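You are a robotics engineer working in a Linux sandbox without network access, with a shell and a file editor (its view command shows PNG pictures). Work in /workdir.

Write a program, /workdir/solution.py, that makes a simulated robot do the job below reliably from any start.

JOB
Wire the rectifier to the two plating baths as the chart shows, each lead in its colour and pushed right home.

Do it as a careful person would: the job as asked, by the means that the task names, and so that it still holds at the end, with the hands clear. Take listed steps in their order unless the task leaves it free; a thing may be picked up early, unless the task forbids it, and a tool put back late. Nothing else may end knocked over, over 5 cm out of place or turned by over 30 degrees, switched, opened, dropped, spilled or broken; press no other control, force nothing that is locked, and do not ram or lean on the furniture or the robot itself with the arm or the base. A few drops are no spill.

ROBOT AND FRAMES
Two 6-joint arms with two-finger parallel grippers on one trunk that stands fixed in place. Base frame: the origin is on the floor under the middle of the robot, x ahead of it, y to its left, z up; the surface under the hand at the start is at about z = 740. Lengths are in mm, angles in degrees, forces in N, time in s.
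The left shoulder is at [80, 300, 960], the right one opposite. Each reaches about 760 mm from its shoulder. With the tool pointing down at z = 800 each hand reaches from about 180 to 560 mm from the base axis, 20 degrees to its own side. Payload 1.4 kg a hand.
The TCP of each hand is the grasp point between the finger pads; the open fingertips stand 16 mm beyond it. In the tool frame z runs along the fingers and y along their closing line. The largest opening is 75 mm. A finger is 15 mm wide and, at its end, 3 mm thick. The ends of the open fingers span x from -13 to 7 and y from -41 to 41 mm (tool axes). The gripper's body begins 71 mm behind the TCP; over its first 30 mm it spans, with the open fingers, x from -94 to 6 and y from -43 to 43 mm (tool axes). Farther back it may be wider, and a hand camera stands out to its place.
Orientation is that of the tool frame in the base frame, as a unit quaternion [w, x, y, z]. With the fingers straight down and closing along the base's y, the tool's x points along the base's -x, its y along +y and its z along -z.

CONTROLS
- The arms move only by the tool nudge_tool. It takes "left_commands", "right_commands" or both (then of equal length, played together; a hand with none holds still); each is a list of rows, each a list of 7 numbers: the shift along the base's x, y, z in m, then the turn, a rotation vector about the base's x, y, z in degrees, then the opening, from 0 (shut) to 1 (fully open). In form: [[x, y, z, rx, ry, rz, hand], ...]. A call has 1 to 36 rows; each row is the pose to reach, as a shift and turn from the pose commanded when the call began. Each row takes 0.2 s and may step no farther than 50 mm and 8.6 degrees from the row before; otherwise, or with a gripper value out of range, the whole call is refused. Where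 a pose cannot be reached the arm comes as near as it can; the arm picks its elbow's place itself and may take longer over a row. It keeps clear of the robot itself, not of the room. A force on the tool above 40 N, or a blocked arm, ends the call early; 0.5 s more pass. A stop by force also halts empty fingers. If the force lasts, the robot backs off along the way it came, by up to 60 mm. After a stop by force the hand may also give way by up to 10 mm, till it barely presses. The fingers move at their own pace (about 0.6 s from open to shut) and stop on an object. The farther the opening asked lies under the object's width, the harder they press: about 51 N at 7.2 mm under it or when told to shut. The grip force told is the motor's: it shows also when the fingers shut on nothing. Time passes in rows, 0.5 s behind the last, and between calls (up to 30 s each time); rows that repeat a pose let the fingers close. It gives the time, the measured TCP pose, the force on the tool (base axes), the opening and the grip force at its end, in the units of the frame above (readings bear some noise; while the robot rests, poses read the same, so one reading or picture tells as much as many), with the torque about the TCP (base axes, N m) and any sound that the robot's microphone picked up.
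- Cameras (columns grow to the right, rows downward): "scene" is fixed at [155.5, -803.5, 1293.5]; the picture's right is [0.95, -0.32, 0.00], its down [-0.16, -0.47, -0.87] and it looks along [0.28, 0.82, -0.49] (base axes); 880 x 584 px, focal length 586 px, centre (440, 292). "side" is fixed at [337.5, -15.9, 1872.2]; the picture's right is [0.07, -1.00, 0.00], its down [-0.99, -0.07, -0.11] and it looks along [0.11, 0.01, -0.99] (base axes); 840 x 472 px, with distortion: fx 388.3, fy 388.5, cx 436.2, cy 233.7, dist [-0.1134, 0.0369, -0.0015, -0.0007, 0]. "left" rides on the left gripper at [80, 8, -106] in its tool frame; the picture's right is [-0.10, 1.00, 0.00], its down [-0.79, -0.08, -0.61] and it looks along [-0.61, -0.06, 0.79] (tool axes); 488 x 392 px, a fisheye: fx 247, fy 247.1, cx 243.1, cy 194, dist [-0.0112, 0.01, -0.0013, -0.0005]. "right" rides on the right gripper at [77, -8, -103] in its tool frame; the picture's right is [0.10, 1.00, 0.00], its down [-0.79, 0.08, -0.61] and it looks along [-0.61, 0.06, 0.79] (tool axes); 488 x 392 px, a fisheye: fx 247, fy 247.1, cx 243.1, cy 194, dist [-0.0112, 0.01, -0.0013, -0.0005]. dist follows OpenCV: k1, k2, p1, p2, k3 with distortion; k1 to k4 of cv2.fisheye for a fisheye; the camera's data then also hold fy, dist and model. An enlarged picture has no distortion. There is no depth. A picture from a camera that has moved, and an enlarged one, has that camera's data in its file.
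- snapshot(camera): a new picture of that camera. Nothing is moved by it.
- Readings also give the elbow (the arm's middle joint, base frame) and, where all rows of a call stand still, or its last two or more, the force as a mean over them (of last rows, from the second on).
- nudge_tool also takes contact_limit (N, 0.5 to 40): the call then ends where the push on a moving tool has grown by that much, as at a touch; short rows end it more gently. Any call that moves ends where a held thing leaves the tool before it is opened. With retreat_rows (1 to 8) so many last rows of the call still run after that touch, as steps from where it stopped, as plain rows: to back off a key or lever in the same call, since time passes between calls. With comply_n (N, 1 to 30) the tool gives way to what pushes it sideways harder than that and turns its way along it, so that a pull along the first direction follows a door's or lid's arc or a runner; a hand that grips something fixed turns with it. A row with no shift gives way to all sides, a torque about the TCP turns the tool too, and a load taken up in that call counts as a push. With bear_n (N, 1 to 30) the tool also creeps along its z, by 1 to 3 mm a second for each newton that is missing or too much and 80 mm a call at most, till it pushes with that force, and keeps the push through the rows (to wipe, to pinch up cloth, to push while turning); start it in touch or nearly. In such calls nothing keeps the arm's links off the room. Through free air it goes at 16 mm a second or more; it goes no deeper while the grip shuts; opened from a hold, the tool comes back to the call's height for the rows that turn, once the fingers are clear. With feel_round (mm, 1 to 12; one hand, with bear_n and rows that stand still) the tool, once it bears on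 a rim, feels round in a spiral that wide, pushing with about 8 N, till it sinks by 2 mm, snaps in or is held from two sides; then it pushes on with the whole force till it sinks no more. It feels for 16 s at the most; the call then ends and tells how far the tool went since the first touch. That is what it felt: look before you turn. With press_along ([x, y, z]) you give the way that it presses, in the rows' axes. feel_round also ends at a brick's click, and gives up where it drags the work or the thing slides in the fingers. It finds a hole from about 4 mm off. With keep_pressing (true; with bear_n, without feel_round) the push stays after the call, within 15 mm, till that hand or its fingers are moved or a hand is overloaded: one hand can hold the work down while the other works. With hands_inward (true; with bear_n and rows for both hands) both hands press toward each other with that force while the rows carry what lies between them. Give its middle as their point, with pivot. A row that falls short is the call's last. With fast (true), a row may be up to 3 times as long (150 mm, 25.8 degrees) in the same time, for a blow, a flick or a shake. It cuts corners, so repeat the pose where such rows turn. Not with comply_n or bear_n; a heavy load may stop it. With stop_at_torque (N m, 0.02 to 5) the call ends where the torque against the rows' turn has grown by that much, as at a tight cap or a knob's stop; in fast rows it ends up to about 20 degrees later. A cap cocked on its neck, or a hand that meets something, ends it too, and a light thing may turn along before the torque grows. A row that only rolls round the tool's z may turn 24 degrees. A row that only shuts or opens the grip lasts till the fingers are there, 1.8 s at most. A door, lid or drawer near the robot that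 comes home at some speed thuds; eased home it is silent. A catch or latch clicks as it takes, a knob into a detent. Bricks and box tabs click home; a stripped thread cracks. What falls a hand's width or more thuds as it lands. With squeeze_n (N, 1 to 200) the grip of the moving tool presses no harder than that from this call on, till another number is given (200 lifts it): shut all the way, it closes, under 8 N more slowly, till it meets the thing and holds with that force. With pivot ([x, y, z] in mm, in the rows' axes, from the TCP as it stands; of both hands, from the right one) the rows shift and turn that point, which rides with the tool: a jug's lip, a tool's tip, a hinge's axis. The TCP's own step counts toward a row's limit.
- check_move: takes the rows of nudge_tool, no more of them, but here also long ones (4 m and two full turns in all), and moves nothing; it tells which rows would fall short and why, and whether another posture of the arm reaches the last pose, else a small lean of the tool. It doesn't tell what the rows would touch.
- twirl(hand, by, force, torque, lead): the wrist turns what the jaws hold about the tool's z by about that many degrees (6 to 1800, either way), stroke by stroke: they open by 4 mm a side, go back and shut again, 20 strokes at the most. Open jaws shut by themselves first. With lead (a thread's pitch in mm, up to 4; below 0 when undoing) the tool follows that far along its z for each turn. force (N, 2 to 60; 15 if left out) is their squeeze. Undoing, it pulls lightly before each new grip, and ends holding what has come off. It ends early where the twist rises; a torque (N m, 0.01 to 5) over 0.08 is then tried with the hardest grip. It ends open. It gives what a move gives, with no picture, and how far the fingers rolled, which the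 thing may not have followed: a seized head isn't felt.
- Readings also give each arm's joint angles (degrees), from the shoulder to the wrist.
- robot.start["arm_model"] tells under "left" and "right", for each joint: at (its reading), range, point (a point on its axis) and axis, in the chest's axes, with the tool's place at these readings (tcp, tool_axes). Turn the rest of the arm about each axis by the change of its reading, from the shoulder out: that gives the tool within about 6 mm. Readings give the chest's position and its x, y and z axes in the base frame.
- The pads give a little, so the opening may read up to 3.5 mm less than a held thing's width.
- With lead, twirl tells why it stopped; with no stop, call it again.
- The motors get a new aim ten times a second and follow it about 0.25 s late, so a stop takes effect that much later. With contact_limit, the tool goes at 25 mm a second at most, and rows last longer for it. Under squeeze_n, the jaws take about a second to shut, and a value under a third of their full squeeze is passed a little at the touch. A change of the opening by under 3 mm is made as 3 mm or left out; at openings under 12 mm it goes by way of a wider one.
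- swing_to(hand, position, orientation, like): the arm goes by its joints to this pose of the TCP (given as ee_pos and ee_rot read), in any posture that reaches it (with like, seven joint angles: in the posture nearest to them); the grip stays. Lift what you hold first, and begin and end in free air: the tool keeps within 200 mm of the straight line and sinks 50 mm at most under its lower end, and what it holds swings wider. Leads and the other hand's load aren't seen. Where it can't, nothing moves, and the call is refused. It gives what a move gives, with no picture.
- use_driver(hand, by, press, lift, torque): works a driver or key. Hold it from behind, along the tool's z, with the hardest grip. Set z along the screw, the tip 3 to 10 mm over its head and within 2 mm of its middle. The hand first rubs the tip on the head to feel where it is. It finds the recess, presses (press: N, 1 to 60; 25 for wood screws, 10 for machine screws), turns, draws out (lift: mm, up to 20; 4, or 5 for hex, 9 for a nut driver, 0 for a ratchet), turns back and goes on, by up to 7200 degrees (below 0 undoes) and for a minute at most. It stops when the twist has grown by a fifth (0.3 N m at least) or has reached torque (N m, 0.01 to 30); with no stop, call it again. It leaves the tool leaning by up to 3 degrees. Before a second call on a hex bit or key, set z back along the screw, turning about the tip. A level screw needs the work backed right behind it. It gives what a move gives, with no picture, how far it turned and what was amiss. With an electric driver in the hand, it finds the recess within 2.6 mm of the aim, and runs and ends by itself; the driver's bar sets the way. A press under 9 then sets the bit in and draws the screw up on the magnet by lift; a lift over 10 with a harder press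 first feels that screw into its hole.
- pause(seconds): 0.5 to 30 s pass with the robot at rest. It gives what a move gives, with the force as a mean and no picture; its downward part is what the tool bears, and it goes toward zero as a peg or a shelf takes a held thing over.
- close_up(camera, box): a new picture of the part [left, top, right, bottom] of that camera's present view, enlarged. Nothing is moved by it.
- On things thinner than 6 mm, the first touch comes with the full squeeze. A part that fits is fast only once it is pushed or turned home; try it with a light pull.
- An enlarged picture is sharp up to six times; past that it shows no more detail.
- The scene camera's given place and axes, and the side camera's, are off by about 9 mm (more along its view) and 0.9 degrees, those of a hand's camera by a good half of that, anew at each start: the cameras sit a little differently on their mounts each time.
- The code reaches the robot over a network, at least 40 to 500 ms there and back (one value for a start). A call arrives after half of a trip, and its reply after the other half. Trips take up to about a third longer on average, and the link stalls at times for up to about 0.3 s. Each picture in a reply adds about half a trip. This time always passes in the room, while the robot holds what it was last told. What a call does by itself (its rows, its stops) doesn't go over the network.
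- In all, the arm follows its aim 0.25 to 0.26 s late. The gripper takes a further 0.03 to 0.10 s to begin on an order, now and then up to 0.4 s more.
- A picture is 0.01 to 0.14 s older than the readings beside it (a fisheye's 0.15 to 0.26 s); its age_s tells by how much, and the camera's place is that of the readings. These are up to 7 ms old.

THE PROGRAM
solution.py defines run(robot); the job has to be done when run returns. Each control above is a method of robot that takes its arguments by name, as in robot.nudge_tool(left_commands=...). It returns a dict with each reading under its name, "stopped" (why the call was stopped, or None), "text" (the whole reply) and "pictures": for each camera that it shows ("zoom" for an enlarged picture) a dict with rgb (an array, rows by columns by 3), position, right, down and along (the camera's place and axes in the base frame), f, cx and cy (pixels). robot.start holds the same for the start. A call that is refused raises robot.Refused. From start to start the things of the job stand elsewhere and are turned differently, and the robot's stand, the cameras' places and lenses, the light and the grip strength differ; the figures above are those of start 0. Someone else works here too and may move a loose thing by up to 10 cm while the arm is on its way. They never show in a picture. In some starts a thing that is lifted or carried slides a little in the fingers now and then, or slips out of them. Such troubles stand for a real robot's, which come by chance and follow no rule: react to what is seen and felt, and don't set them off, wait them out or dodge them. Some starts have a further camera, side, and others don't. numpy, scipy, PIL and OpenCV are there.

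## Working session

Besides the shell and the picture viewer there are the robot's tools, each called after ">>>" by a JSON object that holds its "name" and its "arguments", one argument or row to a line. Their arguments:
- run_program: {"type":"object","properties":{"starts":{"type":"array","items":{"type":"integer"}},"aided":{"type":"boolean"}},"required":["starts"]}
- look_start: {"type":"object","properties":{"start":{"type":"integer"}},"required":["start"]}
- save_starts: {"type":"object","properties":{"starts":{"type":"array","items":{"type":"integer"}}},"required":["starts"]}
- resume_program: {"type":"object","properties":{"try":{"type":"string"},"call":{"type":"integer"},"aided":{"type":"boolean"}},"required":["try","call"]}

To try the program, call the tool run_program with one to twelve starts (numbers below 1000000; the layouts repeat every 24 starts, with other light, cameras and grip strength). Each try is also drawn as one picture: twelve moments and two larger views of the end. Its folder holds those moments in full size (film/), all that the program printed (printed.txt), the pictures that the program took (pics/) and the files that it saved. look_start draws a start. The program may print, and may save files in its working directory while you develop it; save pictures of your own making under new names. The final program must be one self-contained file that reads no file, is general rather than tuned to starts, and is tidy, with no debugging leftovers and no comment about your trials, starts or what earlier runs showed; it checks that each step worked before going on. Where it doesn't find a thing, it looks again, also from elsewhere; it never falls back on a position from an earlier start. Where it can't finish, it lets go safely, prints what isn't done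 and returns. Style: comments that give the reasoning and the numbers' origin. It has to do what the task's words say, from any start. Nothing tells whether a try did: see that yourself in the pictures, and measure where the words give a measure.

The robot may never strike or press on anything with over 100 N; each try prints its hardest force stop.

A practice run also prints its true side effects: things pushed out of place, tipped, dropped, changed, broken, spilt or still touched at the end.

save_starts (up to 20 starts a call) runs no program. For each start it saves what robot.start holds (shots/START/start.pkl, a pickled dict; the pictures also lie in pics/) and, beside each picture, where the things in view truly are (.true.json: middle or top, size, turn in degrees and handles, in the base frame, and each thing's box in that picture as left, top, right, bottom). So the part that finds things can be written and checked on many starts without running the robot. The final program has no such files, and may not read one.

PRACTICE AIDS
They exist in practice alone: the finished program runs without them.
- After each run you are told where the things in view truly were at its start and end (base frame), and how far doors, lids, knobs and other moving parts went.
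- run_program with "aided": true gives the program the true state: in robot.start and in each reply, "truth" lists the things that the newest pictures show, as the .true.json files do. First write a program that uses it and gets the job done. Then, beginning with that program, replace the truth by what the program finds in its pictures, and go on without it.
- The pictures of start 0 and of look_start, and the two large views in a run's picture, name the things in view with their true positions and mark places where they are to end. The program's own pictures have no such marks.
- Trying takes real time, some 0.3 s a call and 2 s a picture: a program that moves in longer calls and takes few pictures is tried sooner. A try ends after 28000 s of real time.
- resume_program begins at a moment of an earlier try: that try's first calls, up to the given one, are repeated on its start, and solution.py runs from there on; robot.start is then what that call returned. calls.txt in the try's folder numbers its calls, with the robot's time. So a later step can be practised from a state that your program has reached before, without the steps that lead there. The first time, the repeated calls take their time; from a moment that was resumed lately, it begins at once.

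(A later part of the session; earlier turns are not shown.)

```bash
cd /workdir && wc -l dev/parts/*.py && cat dev/parts/a_head.py dev/parts/b_arm.py
```

```text
  109 dev/parts/a_head.py
  357 dev/parts/b_arm.py
  240 dev/parts/c_survey.py
  197 dev/parts/d_sight.py
   97 dev/parts/e_room.py
   91 dev/parts/f_hold.py
  205 dev/parts/g_plug.py
  330 dev/parts/h_job.py
 1626 total
"""Wires the rectifier to the two plating baths with five banana-plug leads.

The arms first calibrate themselves on the row of sockets and on the plugs. Then, end by end, one
hand takes a plug from behind and holds it before its socket, the other hand's camera looks on from
the side, and the plug is lined up and pushed straight in until it snaps home.

Lengths are in mm and forces in N. Headings, tilts and rolls are in degrees, joint angles in radians.
"""
import contextlib
import itertools
from collections import namedtuple

import cv2
import numpy as np
from scipy import ndimage
from scipy.optimize import least_squares
from scipy.spatial.distance import cdist
from scipy.spatial.transform import Rotation

# ---------------------------------------------------------------------------------------------------
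# The things of the job. Their sizes were triangulated from hand-camera pictures; where they stand is
# found anew in each run.
# ---------------------------------------------------------------------------------------------------
BENCH = 740.0

# The three units are screwed down with their panels in one plane. Each socket: its colour and how
# far it lies to the left of the rectifier's middle.
SOCKETS = {
    "degreasing anode": ("red", 321.5), "degreasing work": ("black", 251.3),
    "A+": ("red", 112.5), "A-": ("black", 56.25), "B+": ("red", 0.0), "B-": ("black", -56.25),
    "temp": ("yellow", -112.5),
    "gold probe": ("yellow", -238.0), "gold work": ("black", -296.3), "gold anode": ("red", -354.6),
}
# The rectifier, the baths and their lids as boxes: right and left end, set-back from the panels, height.
BOXES = ((-147, 147, 0, 136), (203, 370, 0, 97), (-395, -198, 0, 97), (226, 347, 8, 130), (-357, -236, 8, 130))
SOCKET_HEIGHT = 45.5
DISC_RADIUS = 11.2      # the coloured disc round each hole

# The lines of the chart: the lead's colour and the two sockets that it joins.
CHART = (
    ("red", "A+", "degreasing anode"),
    ("black", "A-", "degreasing work"),
    ("red", "B+", "gold anode"),
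    ("black", "B-", "gold work"),
    ("yellow", "temp", "gold probe"),
)
COLOURS = ("red", "black", "yellow")

# A plug, measured from the middle of its square body: the body is 30 x 12 x 12, the pin 18 x 4, and
# a sleeve of 10 leads into the cord.
BODY_HALF, BODY_RADIUS = 15.0, 6.0
PIN_LENGTH, PIN_RADIUS = 18.0, 2.0
TIP, TAIL = BODY_HALF + PIN_LENGTH, 25.0
CORD_LENGTH = 450.0
PLUG_Z = BENCH + BODY_RADIUS

DBG = lambda *a: None  #dbg
UP = np.array([0.0, 0.0, 1.0])
TOOL_DOWN = np.diag([-1.0, 1.0, -1.0])


class Trouble(Exception):
    """A step did not work; the message says which."""


def unit(v):
    v = np.asarray(v, float)
    return v / np.linalg.norm(v, axis=-1, keepdims=True)


def distance(a, b):
    return float(np.linalg.norm(np.subtract(a, b)))


def turn(vector):
    """The rotation matrix of a rotation vector."""
    return cv2.Rodrigues(np.asarray(vector, float))[0]


def turn_vector(matrix):
    return Rotation.from_matrix(matrix).as_rotvec()


def wrap(degrees):
    return (degrees + 180.0) % 360.0 - 180.0


def level(heading):
    """The level unit vector with this heading."""
    return np.array([np.cos(np.radians(heading)), np.sin(np.radians(heading)), 0.0])


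def heading_of(v):
    return float(np.degrees(np.arctan2(v[1], v[0])))


def attitude(heading, tilt, roll=0.0):
    """Tool axes with the fingers swung forward from straight down by tilt, then rolled about the heading."""
    h, t, r = np.radians([heading, tilt, roll])
    return turn([0, 0, h]) @ turn([r, 0, 0]) @ turn([0, -t, 0]) @ TOOL_DOWN


def round_kernel(size):
    return cv2.getStructuringElement(cv2.MORPH_ELLIPSE, (int(size) | 1, int(size) | 1))


def ramp(x, low, high):
    """0 at low, 1 at high, straight between."""
    return np.clip((x - low) / (high - low), 0.0, 1.0)
# ---------------------------------------------------------------------------------------------------
# Cameras and arms
# ---------------------------------------------------------------------------------------------------
class View:
    """A picture of a hand camera (fisheye or enlarged) with the camera's place and axes."""

    def __init__(self, picture, place, axes):
        self.rgb = picture["rgb"]
        self.place, self.axes = place, axes
        self.focal = np.array([picture["f"], picture.get("fy", picture["f"])])
        self.centre = np.array([picture["cx"], picture["cy"]])
        self.fisheye = picture["dist"] if picture.get("model") == "fisheye" else None

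    def _stretch(self, angle):
        return 1 + sum(k * angle ** (2 * i + 2) for i, k in enumerate(self.fisheye))

    def project(self, points):
        local = (np.asarray(points, float) - self.place) @ self.axes
        if self.fisheye is None:
            scale = 1 / np.maximum(local[..., 2], 1e-3)
        else:
            off_axis = np.hypot(local[..., 0], local[..., 1]) + 1e-9
            angle = np.arctan2(off_axis, local[..., 2])
            scale = angle * self._stretch(angle) / off_axis
        return local[..., :2] * scale[..., None] * self.focal + self.centre

    def shows(self, points):
        pixels = self.project(points)
        return bool(np.all(pixels > 0) and np.all(pixels < self.rgb.shape[1::-1]))

    def bearing(self, pixels):
        """The unit rays through pixels, in the camera's own axes."""
        x = (np.asarray(pixels, float) - self.centre) / self.focal
        radius = np.linalg.norm(x, axis=-1, keepdims=True) + 1e-9
        angle = np.arctan(radius)
        if self.fisheye is not None:
            for _ in range(5):
                angle = radius / self._stretch(angle)
        return np.concatenate([x * np.sin(angle) / radius, np.cos(angle)], -1)

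    def meet(self, pixels, point, normal):
        """Where the rays through pixels meet a plane; those that point away from it end far off."""
        rays = self.bearing(pixels) @ self.axes.T
        gap = (point - self.place) @ normal
        return self.place + rays * (abs(gap) / np.maximum(np.sign(gap) * rays @ normal, 1e-3))[..., None]

    def sample(self, points, image=None):
        """The picture (or another image of its size) read at a grid of points; 0 outside it."""
        pixels = self.project(points).astype(np.float32)
        image = self.rgb if image is None else image
        return cv2.remap(image.astype(np.float32), pixels[..., 0], pixels[..., 1], cv2.INTER_LINEAR)


class Chain:
    """The nominal kinematics of one arm, from robot.start["arm_model"]."""

    JOINTS = [0, 1, 3, 4, 5, 6]     # the third of the seven readings belongs to no moving joint

    def __init__(self, model, chest):
        self.at = np.radians(model["at"])[self.JOINTS]
        self.range = np.radians(model["range"])[self.JOINTS]
        self.points = np.array(model["point"])[self.JOINTS] + chest
        self.axes = unit(np.array(model["axis"])[self.JOINTS])
        self.tcp = np.array(model["tcp"]) + chest
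        self.tool = Rotation.from_matrix(np.array(model["tool_axes"]).T).as_matrix()

        # The last two axes cross in the wrist, and the three before them are parallel. So the arm
        # is a plane linkage on a turntable, which can be solved in closed form.
        base, shoulder, elbow, knuckle = self.points[:4]
        wrist = self.points[5] + self.axes[5] * ((self.points[4] - self.points[5]) @ self.axes[5])
        self.wrist = self.tool.T @ (wrist - self.tcp)
        self.links = distance(elbow, shoulder), distance(knuckle, elbow), distance(wrist, knuckle)
        self.shoulder = distance(shoulder[:2], base[:2]), shoulder[2]
        self.zero = self._angles(self.tcp, self.tool)
        across, back = unit(np.cross(UP, wrist - base)), -self.tool[:, 2]
        self.signs = np.sign(np.sum(self.axes * [UP, across, across, across, np.cross(across, back), back], 1))
        self.range[2, 0] = self.at[2] - self.zero[2] + np.radians(15)     # the elbow is never quite stretched

    def forward(self, q):
        """The TCP, the tool's axes, and a point and the direction of each joint's axis."""
        rotation, shift, points, axes = np.eye(3), np.zeros(3), [], []
        for point, axis, angle in zip(self.points, self.axes, q - self.at):
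            points.append(rotation @ point + shift)
            axes.append(rotation @ axis)
            rotation = rotation @ turn(axis * angle)
            shift = points[-1] - rotation @ point
        return rotation @ self.tcp + shift, rotation @ self.tool, np.array(points), np.array(axes)

    def jacobian(self, q):
        tcp, _, points, axes = self.forward(q)
        return np.vstack([np.cross(axes, tcp - points).T, axes.T])

    def _angles(self, tcp, tool):
        upper, fore, hand = self.links
        wrist = tcp + tool @ self.wrist
        out = wrist - self.points[0]
        swing = np.arctan2(out[1], out[0])
        m = turn([0, 0, -swing]) @ tool @ TOOL_DOWN
        pitch, yaw, roll = np.arctan2(m[0, 2], m[2, 2]), np.arcsin(-m[1, 2]), np.arctan2(m[1, 0], m[1, 1])
        r = np.hypot(out[0], out[1]) + hand * np.sin(pitch) - self.shoulder[0]
        z = wrist[2] + hand * np.cos(pitch) - self.shoulder[1]
        bend = np.arccos(np.clip((r * r + z * z - upper ** 2 - fore ** 2) / (2 * upper * fore), -1, 1))
        lean = np.arctan2(r, z) - np.arctan2(fore * np.sin(bend), upper + fore * np.cos(bend))
        return np.array([swing, lean, bend, pitch - lean - bend, yaw, roll])

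    def inverse(self, tcp, tool):
        return self.at + self.signs * (self._angles(np.asarray(tcp, float), tool) - self.zero)

    def margin(self, tcp, tool):
        """Degrees left to the nearest joint stop at this pose; below 0 it is out of reach."""
        q = self.inverse(tcp, tool)
        return float(np.degrees(np.minimum(q - self.range[:, 0], self.range[:, 1] - q).min()))


# The joints' readings, and which side (-1 to 1) of its play the first joint rests against. The other
# joints are held to one side by gravity.
Posture = namedtuple("Posture", "q play")


class Arm:
    """One arm with its camera. Poses given to it and by it are true ones, as far as it is calibrated."""

    # Measured by ramping each joint's command to and fro in free air: how far a joint trails its
    # command through friction, how far it hangs off it, and the first joint's play to each side.
    FRICTION = np.radians([0.22, 0.75, 0.55, 0.35, 0.40, 0.40])
    DROOP = np.radians([0.0, -0.08, -0.15, 0.05, 0.0, 0.0])
    PLAY = np.radians(0.15)
    # N mm per radian of lag; with these a push against a wall leaves the readings where they are.
    STIFFNESS = 1000.0 * np.array([75, 75, 75, 9.4, 9.4, 9.4])

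    # The calibration's unknowns and the spread expected of each: joint offsets, sag (per m of lever
    # of the hand's weight), the base's shift and turn, the camera's shift and turn on its mount.
    SPREAD = np.r_[[0.02] * 3, [0.045] * 3, [0.0, 0.02, 0.02, 0.06, 0.06, 0.0], [12, 8, 8], [0.006, 0.02, 0.006],
                   [8] * 3, [0.009] * 3]
    USUAL_SAG = np.array([0.0, 0.02, 0.015, 0.04, 0.11, 0.0])
    # The corners of the open fingers that stand out in the hand's own camera, in tool axes.
    FINGERTIPS = np.array([[7.0, 39.65, 16.0], [7.0, -39.65, 16.0]])

    def __init__(self, rig, hand):
        start = rig.robot.start
        self.rig, self.hand = rig, hand
        self.side = 1 if hand == "left" else -1
        self.chain = Chain(start["arm_model"][hand], np.array(start["chest position"]))
        self.lens = start["pictures"][hand]
        self.mount = (self.chain.tool.T @ (self.lens["position"] - self.chain.tcp),
                      self.chain.tool.T @ np.array([self.lens[k] for k in ("right", "down", "along")]).T)
        self.errors = np.zeros(len(self.SPREAD))
        self.posture = Posture(self.chain.at, 0.0)
        self.command = self.chain.at    # the joint angles of the pose last commanded
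        self.adrift = True              # whether these are only a guess
        self.opening = self.width = 75.0
        self.torque = np.zeros(3)

    # ---- where it is
    def read(self, reply):
        """Takes in a reply. The joints are told to 0.1 degree (1 mm), so the TCP's reading refines them."""
        q = np.radians(reply[self.hand + "_joint angles"])[Chain.JOINTS]
        w, x, y, z = reply[self.hand + "_ee_rot"]
        tcp, tool = self.chain.forward(q)[:2]
        miss = np.r_[reply[self.hand + "_ee_pos"] - tcp,
                     turn_vector(Rotation.from_quat([x, y, z, w]).as_matrix() @ tool.T)]
        weight = 1 / np.r_[[0.06] * 3, [6e-4] * 3]
        q = q + np.linalg.lstsq(np.vstack([self.chain.jacobian(q) * weight[:, None], np.eye(6) / 5e-4]),
                                np.r_[miss * weight, np.zeros(6)], rcond=None)[0]
        self.posture = self._moved(self.posture, q)
        self.width, self.torque = reply[self.hand + "_grip_width"], np.array(reply[self.hand + "_wrist_torque"])

    def _moved(self, posture, q):
        return Posture(q, np.clip(posture.play + (q[0] - posture.q[0]) / self.PLAY, -1, 1))

    def pose(self, posture=None):
        """The true TCP and tool axes, now or at another posture."""
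        q, play = self.posture if posture is None else posture
        e = self.errors * self.SPREAD
        tcp, tool, points, axes = self.chain.forward(q)
        lever = (tcp + tool @ (self.chain.wrist + [0, 0, 70]) - points) / 1000
        load = lever[:, 0] * axes[:, 1] - lever[:, 1] * axes[:, 0]
        q = q + e[:6] + (self.USUAL_SAG + e[6:12]) * load
        q[0] -= play * self.PLAY
        tcp, tool = self.chain.forward(q)[:2]
        lean, base = turn(e[15:18]), self.chain.points[0]
        return lean @ (tcp - base) + base + e[12:15], lean @ tool

    def camera_mount(self):
        e = self.errors * self.SPREAD
        return self.mount[0] + e[18:21], turn(e[21:24]) @ self.mount[1]

    def camera(self, posture=None):
        (tcp, tool), (place, axes) = self.pose(posture), self.camera_mount()
        return tcp + tool @ place, tool @ axes

    def joints_for(self, tcp, tool):
        """The readings at which the tool truly has this pose, with the play at its middle."""
        q = self.chain.inverse(tcp, tool)
        for _ in range(4):
            got, got_tool = self.pose(Posture(q, 0.0))
            step = np.linalg.lstsq(self.chain.jacobian(q), np.r_[tcp - got, turn_vector(tool @ got_tool.T)],
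                                   rcond=None)[0]
            q = q + step * min(1.0, 0.2 / (np.abs(step).max() + 1e-9))
        return np.clip(q, *self.chain.range.T)

    def reaches(self, tcp, tool):
        if self.chain.margin(tcp, tool) < -10:
            return False
        q = self.joints_for(tcp, tool)
        return np.abs(q - self.chain.range.T).min() > np.radians(3) and distance(self.pose((q, 0))[0], tcp) < 1

    def parking(self):
        """A pose high up on the arm's own side, clear of the work and of the other arm."""
        return np.array([270.0, 430.0 * self.side, 1020.0]), attitude(0, 10)

    # ---- looking
    def sees(self, view, points):
        """Which points lie on the open side of the line through the fingertips in this arm's view."""
        place, axes = self.camera_mount()
        normal = unit(np.cross(*(self.FINGERTIPS - place))) @ axes
        return unit(points - view.place) @ view.axes @ normal * np.sign(normal[1]) < -0.01

    def snapshot(self):
        picture = self.rig.call("snapshot", camera=self.hand)["pictures"][self.hand]
        return View(picture, *self.camera())

    def enlarge(self, box):
        picture = self.rig.call("close_up", camera=self.hand, box=[int(round(v)) for v in box])
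        return View(picture["pictures"]["zoom"], *self.camera())

    def look_at(self, point, radius):
        """An enlarged picture of what lies within radius of a point."""
        wide = View(self.lens, *self.camera())
        size = np.array(wide.rgb.shape[1::-1])
        half = np.clip(wide.focal[0] * radius / distance(point, wide.place), 20, 150)
        middle = np.clip(wide.project(point), half, size - half)
        return self.enlarge([*(middle - half), *(middle + half)])

    # ---- moving
    def swing(self, tcp, tool):
        """A move to an absolute pose, after which the commanded pose is known for certain."""
        q = self.joints_for(tcp, tool)
        tcp, tool = self.chain.forward(q)[:2]
        x, y, z, w = Rotation.from_matrix(tool).as_quat().tolist()
        self.rig.call("swing_to", hand=self.hand, position=tcp.tolist(), orientation=[w, x, y, z],
                      like=np.insert(np.degrees(q), 2, 0).tolist())
        self.command, self.adrift = q, False

    def send(self, commands, opening=None):
        """Plays joint commands as rows, which count from the pose last commanded."""
        self.opening = self.opening if opening is None else opening
        for first in range(0, len(commands), 36):
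            start, start_tool = self.chain.forward(self.command)[:2]
            rows = []
            for q in commands[first:first + 36]:
                tcp, tool = self.chain.forward(q)[:2]
                rows.append(np.r_[(tcp - start) / 1000, np.degrees(turn_vector(tool @ start_tool.T)),
                                  self.opening / 75].tolist())
            reply = self.rig.call("nudge_tool", **{self.hand + "_commands": rows})
            self.command = q
            if reply["stopped"] or "out of reach" in reply["text"]:
                # A stop sets the commands of both arms to where the arms were at that moment.
                for arm in self.rig.arms if reply["stopped"] else [self]:
                    arm.command, arm.adrift = arm.posture.q, True
                raise Trouble(f"the {self.hand} hand's move ended early ({reply['stopped'] or 'out of reach'})")

    def _rows_between(self, a, b, pace):
        """Joint steps from a to b, none longer than pace mm or pace / 5 degrees at the tool."""
        poses = [self.chain.forward(a + (b - a) * s)[:2] for s in np.linspace(0, 1, 5)]
        longest = max(max(distance(p0, p1), 5 * np.degrees(np.linalg.norm(turn_vector(r1 @ r0.T))))
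                      for (p0, r0), (p1, r1) in zip(poses, poses[1:]))
        count = max(1, int(np.ceil(4 * longest / pace)))
        return [a + (b - a) * (i + 1) / count for i in range(count)]

    def follow(self, path, opening=None):
        """Goes through joint angles, commanding each joint ahead by what its friction and play take."""
        posture, commands = self.posture, [self.command]
        lag = np.clip(self.command - posture.q, -0.025, 0.025)
        for q in path:
            swing = q[0] - posture.q[0] + posture.play * self.PLAY
            q = q + np.eye(6)[0] * self.PLAY * (np.sign(swing) if abs(swing) > 4e-4 else posture.play)
            step = q - posture.q
            lag = lag + ramp(np.abs(step), 0, np.radians(0.1)) * (np.sign(step) * self.FRICTION + self.DROOP - lag)
            commands += self._rows_between(commands[-1], q + lag, 41)
            posture = self._moved(posture, q)
            if abs(q[0] - path[-1][0]) > 3 * self.PLAY:
                self.posture = posture      # the next reading is reached from this side
        self.send(commands[1:], opening)

    def line(self, start, end, pace=30.0):
        """Joint angles along the straight way between two poses, pace mm apart."""
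        swing = turn_vector(end[1] @ start[1].T)
        count = int(np.ceil(max(1, distance(start[0], end[0]) / pace, np.degrees(np.linalg.norm(swing)) / 6)))
        return [self.joints_for(start[0] + (end[0] - start[0]) * s, turn(swing * s) @ start[1])
                for s in np.arange(1, count + 1) / count]

    def arc(self, start, end, pace=33.0):
        """Joint angles from pose to pose with each joint turning evenly."""
        return self._rows_between(self.joints_for(*start), self.joints_for(*end), pace)

    def travel(self, tcp, tool, opening=None):
        self.follow(self.arc(self.pose(), (tcp, tool)), opening)

    def glide(self, tcp, tool, pace=15.0, opening=None):
        self.follow(self.line(self.pose(), (tcp, tool), pace), opening)

    def settle(self, tcp, tool, along, tolerance):
        """Goes to a pose and, as the joints stick and slip, corrects what it misses across a direction."""
        for _ in range(5):
            self.glide(tcp, tool, 8)
            if np.linalg.norm(np.cross(tcp - self.pose()[0], along)) < tolerance:
                break

    def grip(self, opening):
        """Opens or shuts in place; the rows outlast the fingers' delay and their 0.6 s of travel."""
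        self.send([self.command] * 4, opening)

    def press(self, steps):
        """Goes through steps of (tcp, tool, force), pushing with that force at that pose.

        The wrist is eight times softer than the shoulder, so a command that is merely shifted ahead
        bends the wrist and drags the tip downward. Each joint is instead given the lag at which it
        bears its own share of the force.
        """
        last, drag, commands = self.posture.q, 0.0, [self.command]
        for tcp, tool, force in steps:
            q = self.joints_for(tcp, tool)
            q[0] += self.posture.play * self.PLAY
            drag = drag + ramp(np.abs(q - last), 0, np.radians(0.15)) * (np.sign(q - last) * self.FRICTION - drag)
            share = force @ self.chain.jacobian(q)[:3] / self.STIFFNESS
            commands += self._rows_between(commands[-1], q + drag + self.DROOP + share, 25)
            last = q
        self.send(commands[1:])


class Rig:
    """The robot's two arms, kept up to date from every reply."""

    def __init__(self, robot):
        self.robot = robot
        self.arms = [Arm(self, "left"), Arm(self, "right")]
        self.snapped = self.popped = False      # whether a plug was heard to go home, or to come out

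    def call(self, control, **arguments):
        try:
            reply = getattr(self.robot, control)(**arguments)
        except self.robot.Refused as refusal:
            raise Trouble(f"{control} was refused ({refusal})") from refusal
        self.snapped |= "snap" in str(reply.get("heard"))
        self.popped |= "pop" in str(reply.get("heard"))
        if "left_ee_pos" in reply:
            for arm in self.arms:
                arm.read(reply)
        return reply

    def other(self, arm):
        return self.arms[arm is self.arms[0]]

    def rest(self):
        """A picture is up to 0.26 s older than its readings, so the arms come to rest before one."""
        self.call("pause", seconds=0.5)
```

```bash
cd /workdir && cat dev/parts/c_survey.py
```

```text
# ---------------------------------------------------------------------------------------------------
# The survey: finds the row of sockets and calibrates both arms on it
# ---------------------------------------------------------------------------------------------------
def whitened(rgb, size):
    """Each channel as a share of the pale ground within size pixels, which undoes light and colour cast."""
    size, rgb = int(size) | 1, rgb.astype(np.float32)
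    dull = cv2.GaussianBlur(rgb.min(-1), (0, 0), 1 + size / 40) + 1
    ground = cv2.morphologyEx(dull, cv2.MORPH_CLOSE, np.ones((size, size), np.uint8))
    pale = (dull / ground) ** 8 * dull ** 2
    window = (2 * size + 1,) * 2
    cast = cv2.blur((rgb + 1) * pale[..., None], window) / cv2.blur(dull * pale, window)[..., None]
    return rgb / (ground[..., None] * cast)


def colour_name(shares):
    red, green, blue = shares
    return "black" if red < 1.4 * blue + 0.1 else "red" if green - blue < 0.35 * (red - blue) else "yellow"


class Row:
    """Where the panels stand."""

    def __init__(self, x, y, heading):
        self.numbers = np.array([x, y, heading])
        self.middle = np.array([x, y, BENCH + SOCKET_HEIGHT])
        self.heading, self.inward, self.left = heading, level(heading), level(heading + 90)

    def socket(self, name):
        return self.middle + self.left * SOCKETS[name][1]

    def place(self, before, left, height):
        """The point so far before the panels, left of their middle and above the bench."""
        before, left, height = (np.asarray(v, float)[..., None] for v in (before, left, height))
        return self.middle - self.inward * before + self.left * left + UP * (height - SOCKET_HEIGHT)

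    def before(self, points):
        return (self.middle - points) @ self.inward

    def leftward(self, points):
        return (points - self.middle) @ self.left


def find_discs(view):
    """The colour and pixel of each clean ellipse on a pale ground."""
    zoom = 3    # for outlines finer than a pixel
    image = cv2.resize(whitened(view.rgb, 41), None, fx=zoom, fy=zoom, interpolation=cv2.INTER_CUBIC)
    # Red, yellow and black all lack blue. Opening the mask rids it of lettering.
    mask = cv2.morphologyEx(np.uint8(image[..., 2] < 0.6), cv2.MORPH_OPEN, round_kernel(3 * zoom))
    discs = []
    for outline in cv2.findContours(mask, cv2.RETR_LIST, cv2.CHAIN_APPROX_NONE)[0]:
        if not 40 < len(outline) < 500 or cv2.contourArea(outline, True) > 0:
            continue
        middle, axes, angle = cv2.fitEllipse(outline)
        spokes = outline[:, 0] - middle
        radii = np.linalg.norm(2 * spokes @ turn([0, 0, np.radians(angle)])[:2, :2] / np.maximum(axes, 1), axis=1)
        if axes[0] > 0.35 * axes[1] and radii.std() < 0.04:
            x, y = np.round(middle + 0.65 * spokes).astype(int).T
            discs.append((colour_name(np.median(image[y, x], 0)), (np.array(middle) + 0.5) / zoom - 0.5))
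    return discs


def name_discs(view, discs, row):
    """Tells the sockets by their colours and spacing, though the camera's pose is still rough.

    Laid on the panels' plane and written as complex numbers, two discs taken for two sockets fix a
    shift, turn and scale. The guess that brings the most other discs onto sockets wins.
    """
    spots = []
    for colour, pixel in discs:
        point = view.meet(pixel, row.middle, row.inward)
        spots.append((colour, complex(row.leftward(point), point[2]), pixel))
    best = {}
    for (colour_a, a, _), (colour_b, b, _) in itertools.combinations(spots, 2):
        for (kind_a, at_a), (kind_b, at_b) in itertools.permutations(SOCKETS.values(), 2):
            scale = (at_a - at_b) / (a - b)
            if (kind_a, kind_b) == (colour_a, colour_b) and 0.6 < abs(scale) < 1.6 and abs(np.angle(scale)) < 0.2:
                named = {name: pixel for colour, spot, pixel in spots for name, (kind, at) in SOCKETS.items()
                         if kind == colour and abs(at_a + (spot - a) * scale - at) < 7}
                best = max(best, named, key=len)
    return best if len(best) >= 4 else {}


def find_lumps(view, arm, row):
    """The colour and pixel of each thing on the bench that is as thick as a plug, not as a cord."""
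    zoom = 2
    image = cv2.resize(whitened(view.rgb, 61), None, fx=zoom, fy=zoom, interpolation=cv2.INTER_CUBIC)
    points = view.meet(np.indices(view.rgb.shape[1::-1]).T, PLUG_Z * UP, UP)
    mm_per_pixel = np.linalg.norm(points - view.place, axis=-1) / view.focal[0] / zoom
    usable = arm.sees(view, points) & (row.before(points) > 3) & (mm_per_pixel < 1.2)
    usable &= ndimage.minimum_filter(view.rgb.max(-1), 31, mode="constant") > 8     # not cut by the picture's rim
    mm_per_pixel, usable = (cv2.resize(np.float32(m), None, fx=zoom, fy=zoom) for m in (mm_per_pixel, usable))
    depth = cv2.distanceTransform(np.uint8(image[..., 2] < 0.6), cv2.DIST_L2, 0) * mm_per_pixel
    labels = ndimage.label(depth > 4.6)[0]      # two cords side by side are 4 mm deep, a plug 6 to 8
    lumps = []
    for label, box in enumerate(ndimage.find_objects(labels), 1):
        core = labels[box] == label
        if usable[box][core].min() > 0.5 and 25 < np.sum(mm_per_pixel[box][core] ** 2) < 220:
            middle = np.add(ndimage.center_of_mass(core), [box[0].start, box[1].start])[::-1]
            lumps.append((colour_name(np.median(image[box][core], 0)), (middle + 0.5) / zoom - 0.5))
    return lumps


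def find_fingertips(arm, views):
    """The rays to the tips of the open fingers, which alone stay dark from picture to picture."""
    zoom, half = 6, 36
    steady = np.percentile([view.rgb.max(-1) for view in views], 75, axis=0).astype(np.float32)
    mounted = View(arm.lens, *arm.mount)
    rays = []
    for tip in Arm.FINGERTIPS:
        x, y = np.round(mounted.project(tip)).astype(int) - half
        patch = cv2.resize(steady[y:y + 2 * half, x:x + 2 * half], None, fx=zoom, fy=zoom,
                           interpolation=cv2.INTER_CUBIC)
        labels = ndimage.label(patch < np.mean(np.percentile(patch, [2, 60])))[0]
        rows, columns = np.nonzero(labels == 1 + np.bincount(labels.ravel())[1:].argmax())
        apex = np.array([columns[rows < rows.min() + 2 * zoom].mean(), rows.min()])
        rays.append(mounted.bearing((apex + 0.5) / zoom - 0.5 + [x, y]))
    return np.array(rays)


class Survey:
    """Pictures from many postures, and the arms' errors and the row's place that explain them all.

    The sockets give scale and direction, but lie on one line; the plugs, all at one height, fix the
    turn about that line. The fingertips tie each camera to its hand.
    """

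    # Poses (x, y toward the arm's own side, z, heading, tilt, roll) from which to seek the row. They
    # are well above the units, wherever these stand.
    SEEKING = ((300, 130, 950, 0, 18, 0), (300, 20, 980, 0, 15, 0), (260, 250, 960, -15, 22, 0))
    # Poses like those of picking and plugging, with x counted from the panels.
    WORKING = ((-160, 330, 850, -45, 30, 0), (-140, 280, 825, 0, 37, 18), (-150, 280, 835, 62, 35, 0),
               (-160, 110, 850, 35, 32, 0), (-150, 60, 870, 0, 35, 0), (-140, -10, 825, 0, 37, -20),
               (-170, 0, 835, -72, 35, 0), (-200, 230, 1030, 0, 10, 0))
    NOISE = 0.4 / 247   # of a ray: 0.4 pixels

    Shot = namedtuple("Shot", "arm posture view discs marks")

    def __init__(self, rig):
        self.rig, self.shots, self.fingertips = rig, [], {}
        self.row = Row(550.0, 0.0, 0.0)     # a first guess for the fit: ahead, at the edge of reach
        self.plugs = np.zeros((0, 2))

    def run(self):
        for arm in self.rig.arms:
            arm.swing(*arm.parking())
        for arm in self.rig.arms:
            if not any(self.shoot(arm, *pose) for pose in self.SEEKING):
                raise Trouble(f"the {arm.hand} camera does not find the sockets")
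            self.fit(10)
            for x, *pose in self.WORKING:
                self.shoot(arm, self.row.middle[0] + x, *pose)
            self.fingertips[arm] = find_fingertips(arm, [shot.view for shot in self.shots if shot.arm is arm])
            arm.travel(*arm.parking())
        self.solve()
        return self.row

    def shoot(self, arm, x, y, z, heading, tilt, roll):
        tcp, tool = np.array([x, y * arm.side, z], float), attitude(heading * arm.side, tilt, roll * arm.side)
        if arm.chain.margin(tcp, tool) < 2:
            return False
        arm.travel(tcp, tool, 75)
        self.rig.rest()
        view = arm.snapshot()
        discs = find_discs(view)
        self.shots.append(self.Shot(arm, arm.posture, view, discs, name_discs(view, discs, self.row)))
        return bool(self.shots[-1].marks)

    def solve(self):
        self.fit(10)
        for gate in (10, 3):
            self.mark_sockets(gate)
            self.fit(gate)
        self.mark_plugs()
        self.fit(8)
        misses = self.fit(2)
        if np.median(misses) > 2.5:
            raise Trouble("the pictures of the sockets do not agree with each other")

    def mark_sockets(self, gate):
        for shot in self.shots:
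            shot.marks.clear()
            shot.marks.update({name: pixel for colour, pixel in shot.discs for name in SOCKETS
                               if SOCKETS[name][0] == colour
                               and distance(shot.view.project(self.row.socket(name)), pixel) < gate})

    def mark_plugs(self):
        """Groups the lumps of all pictures by place; steep views, which place them best, come first."""
        lumps = [(shot, colour, pixel, shot.view.meet(pixel, PLUG_Z * UP, UP))
                 for shot in self.shots for colour, pixel in find_lumps(shot.view, shot.arm, self.row)]
        lumps.sort(key=lambda lump: unit(lump[3] - lump[0].view.place)[2])
        plugs = []
        while lumps:
            _, kind, _, place = lumps[0]
            same = [colour == kind and np.linalg.norm(np.cross(place - point, unit(point - shot.view.place))) < 12
                    for shot, colour, _, point in lumps]
            if sum(same) >= 3:
                for shot, _, pixel, _ in itertools.compress(lumps, same):
                    shot.marks[len(plugs)] = pixel
                plugs.append(place[:2])
            lumps = [lump for lump, taken in zip(lumps, same) if not taken]
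        self.plugs = np.reshape(plugs, (-1, 2))

    def fit(self, tolerance):
        """Least squares in which misses beyond tolerance (in units of noise) count less and less."""
        left, right = self.rig.arms
        shots = [shot for shot in self.shots if shot.marks]
        rays = [shot.view.bearing(list(shot.marks.values())) for shot in shots]
        cameras = {}

        def adopt(numbers):
            left.errors, right.errors, row, plugs = np.split(numbers, np.cumsum([len(Arm.SPREAD)] * 2 + [3]))
            self.row, self.plugs = Row(*row), plugs.reshape(-1, 2)

        def misses():
            for index, (shot, seen) in enumerate(zip(shots, rays)):
                key = index, shot.arm.errors.tobytes()
                if key not in cameras:
                    cameras[key] = shot.arm.camera(shot.posture)
                place, axes = cameras[key]
                points = [self.row.socket(m) if m in SOCKETS else [*self.plugs[m], PLUG_Z] for m in shot.marks]
                # The middle of a plug's outline is only good to about 1 mm.
                noise = [[self.NOISE if m in SOCKETS else self.NOISE + 1 / distance(point, place)]
                         for m, point in zip(shot.marks, points)]
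                yield (unit(points - place) @ axes - seen) / noise
            for arm, seen in self.fingertips.items():
                place, axes = arm.camera_mount()
                yield (unit(Arm.FINGERTIPS - place) @ axes - seen) / self.NOISE

        def residuals(numbers):
            adopt(numbers)
            miss = np.vstack(list(misses()))
            size = np.sum(miss ** 2, 1, keepdims=True) / tolerance ** 2 + 1e-12
            return np.r_[(miss * np.sqrt(np.log1p(size) / size)).ravel(), left.errors, right.errors,
                         self.row.heading / 5]

        start = np.r_[left.errors, right.errors, self.row.numbers, self.plugs.ravel()]
        adopt(least_squares(residuals, start, x_scale="jac", ftol=1e-4, max_nfev=25).x)
        for shot in self.shots:
            shot.view.place, shot.view.axes = shot.arm.camera(shot.posture)
        return np.linalg.norm(np.vstack(list(misses())), axis=1)
```

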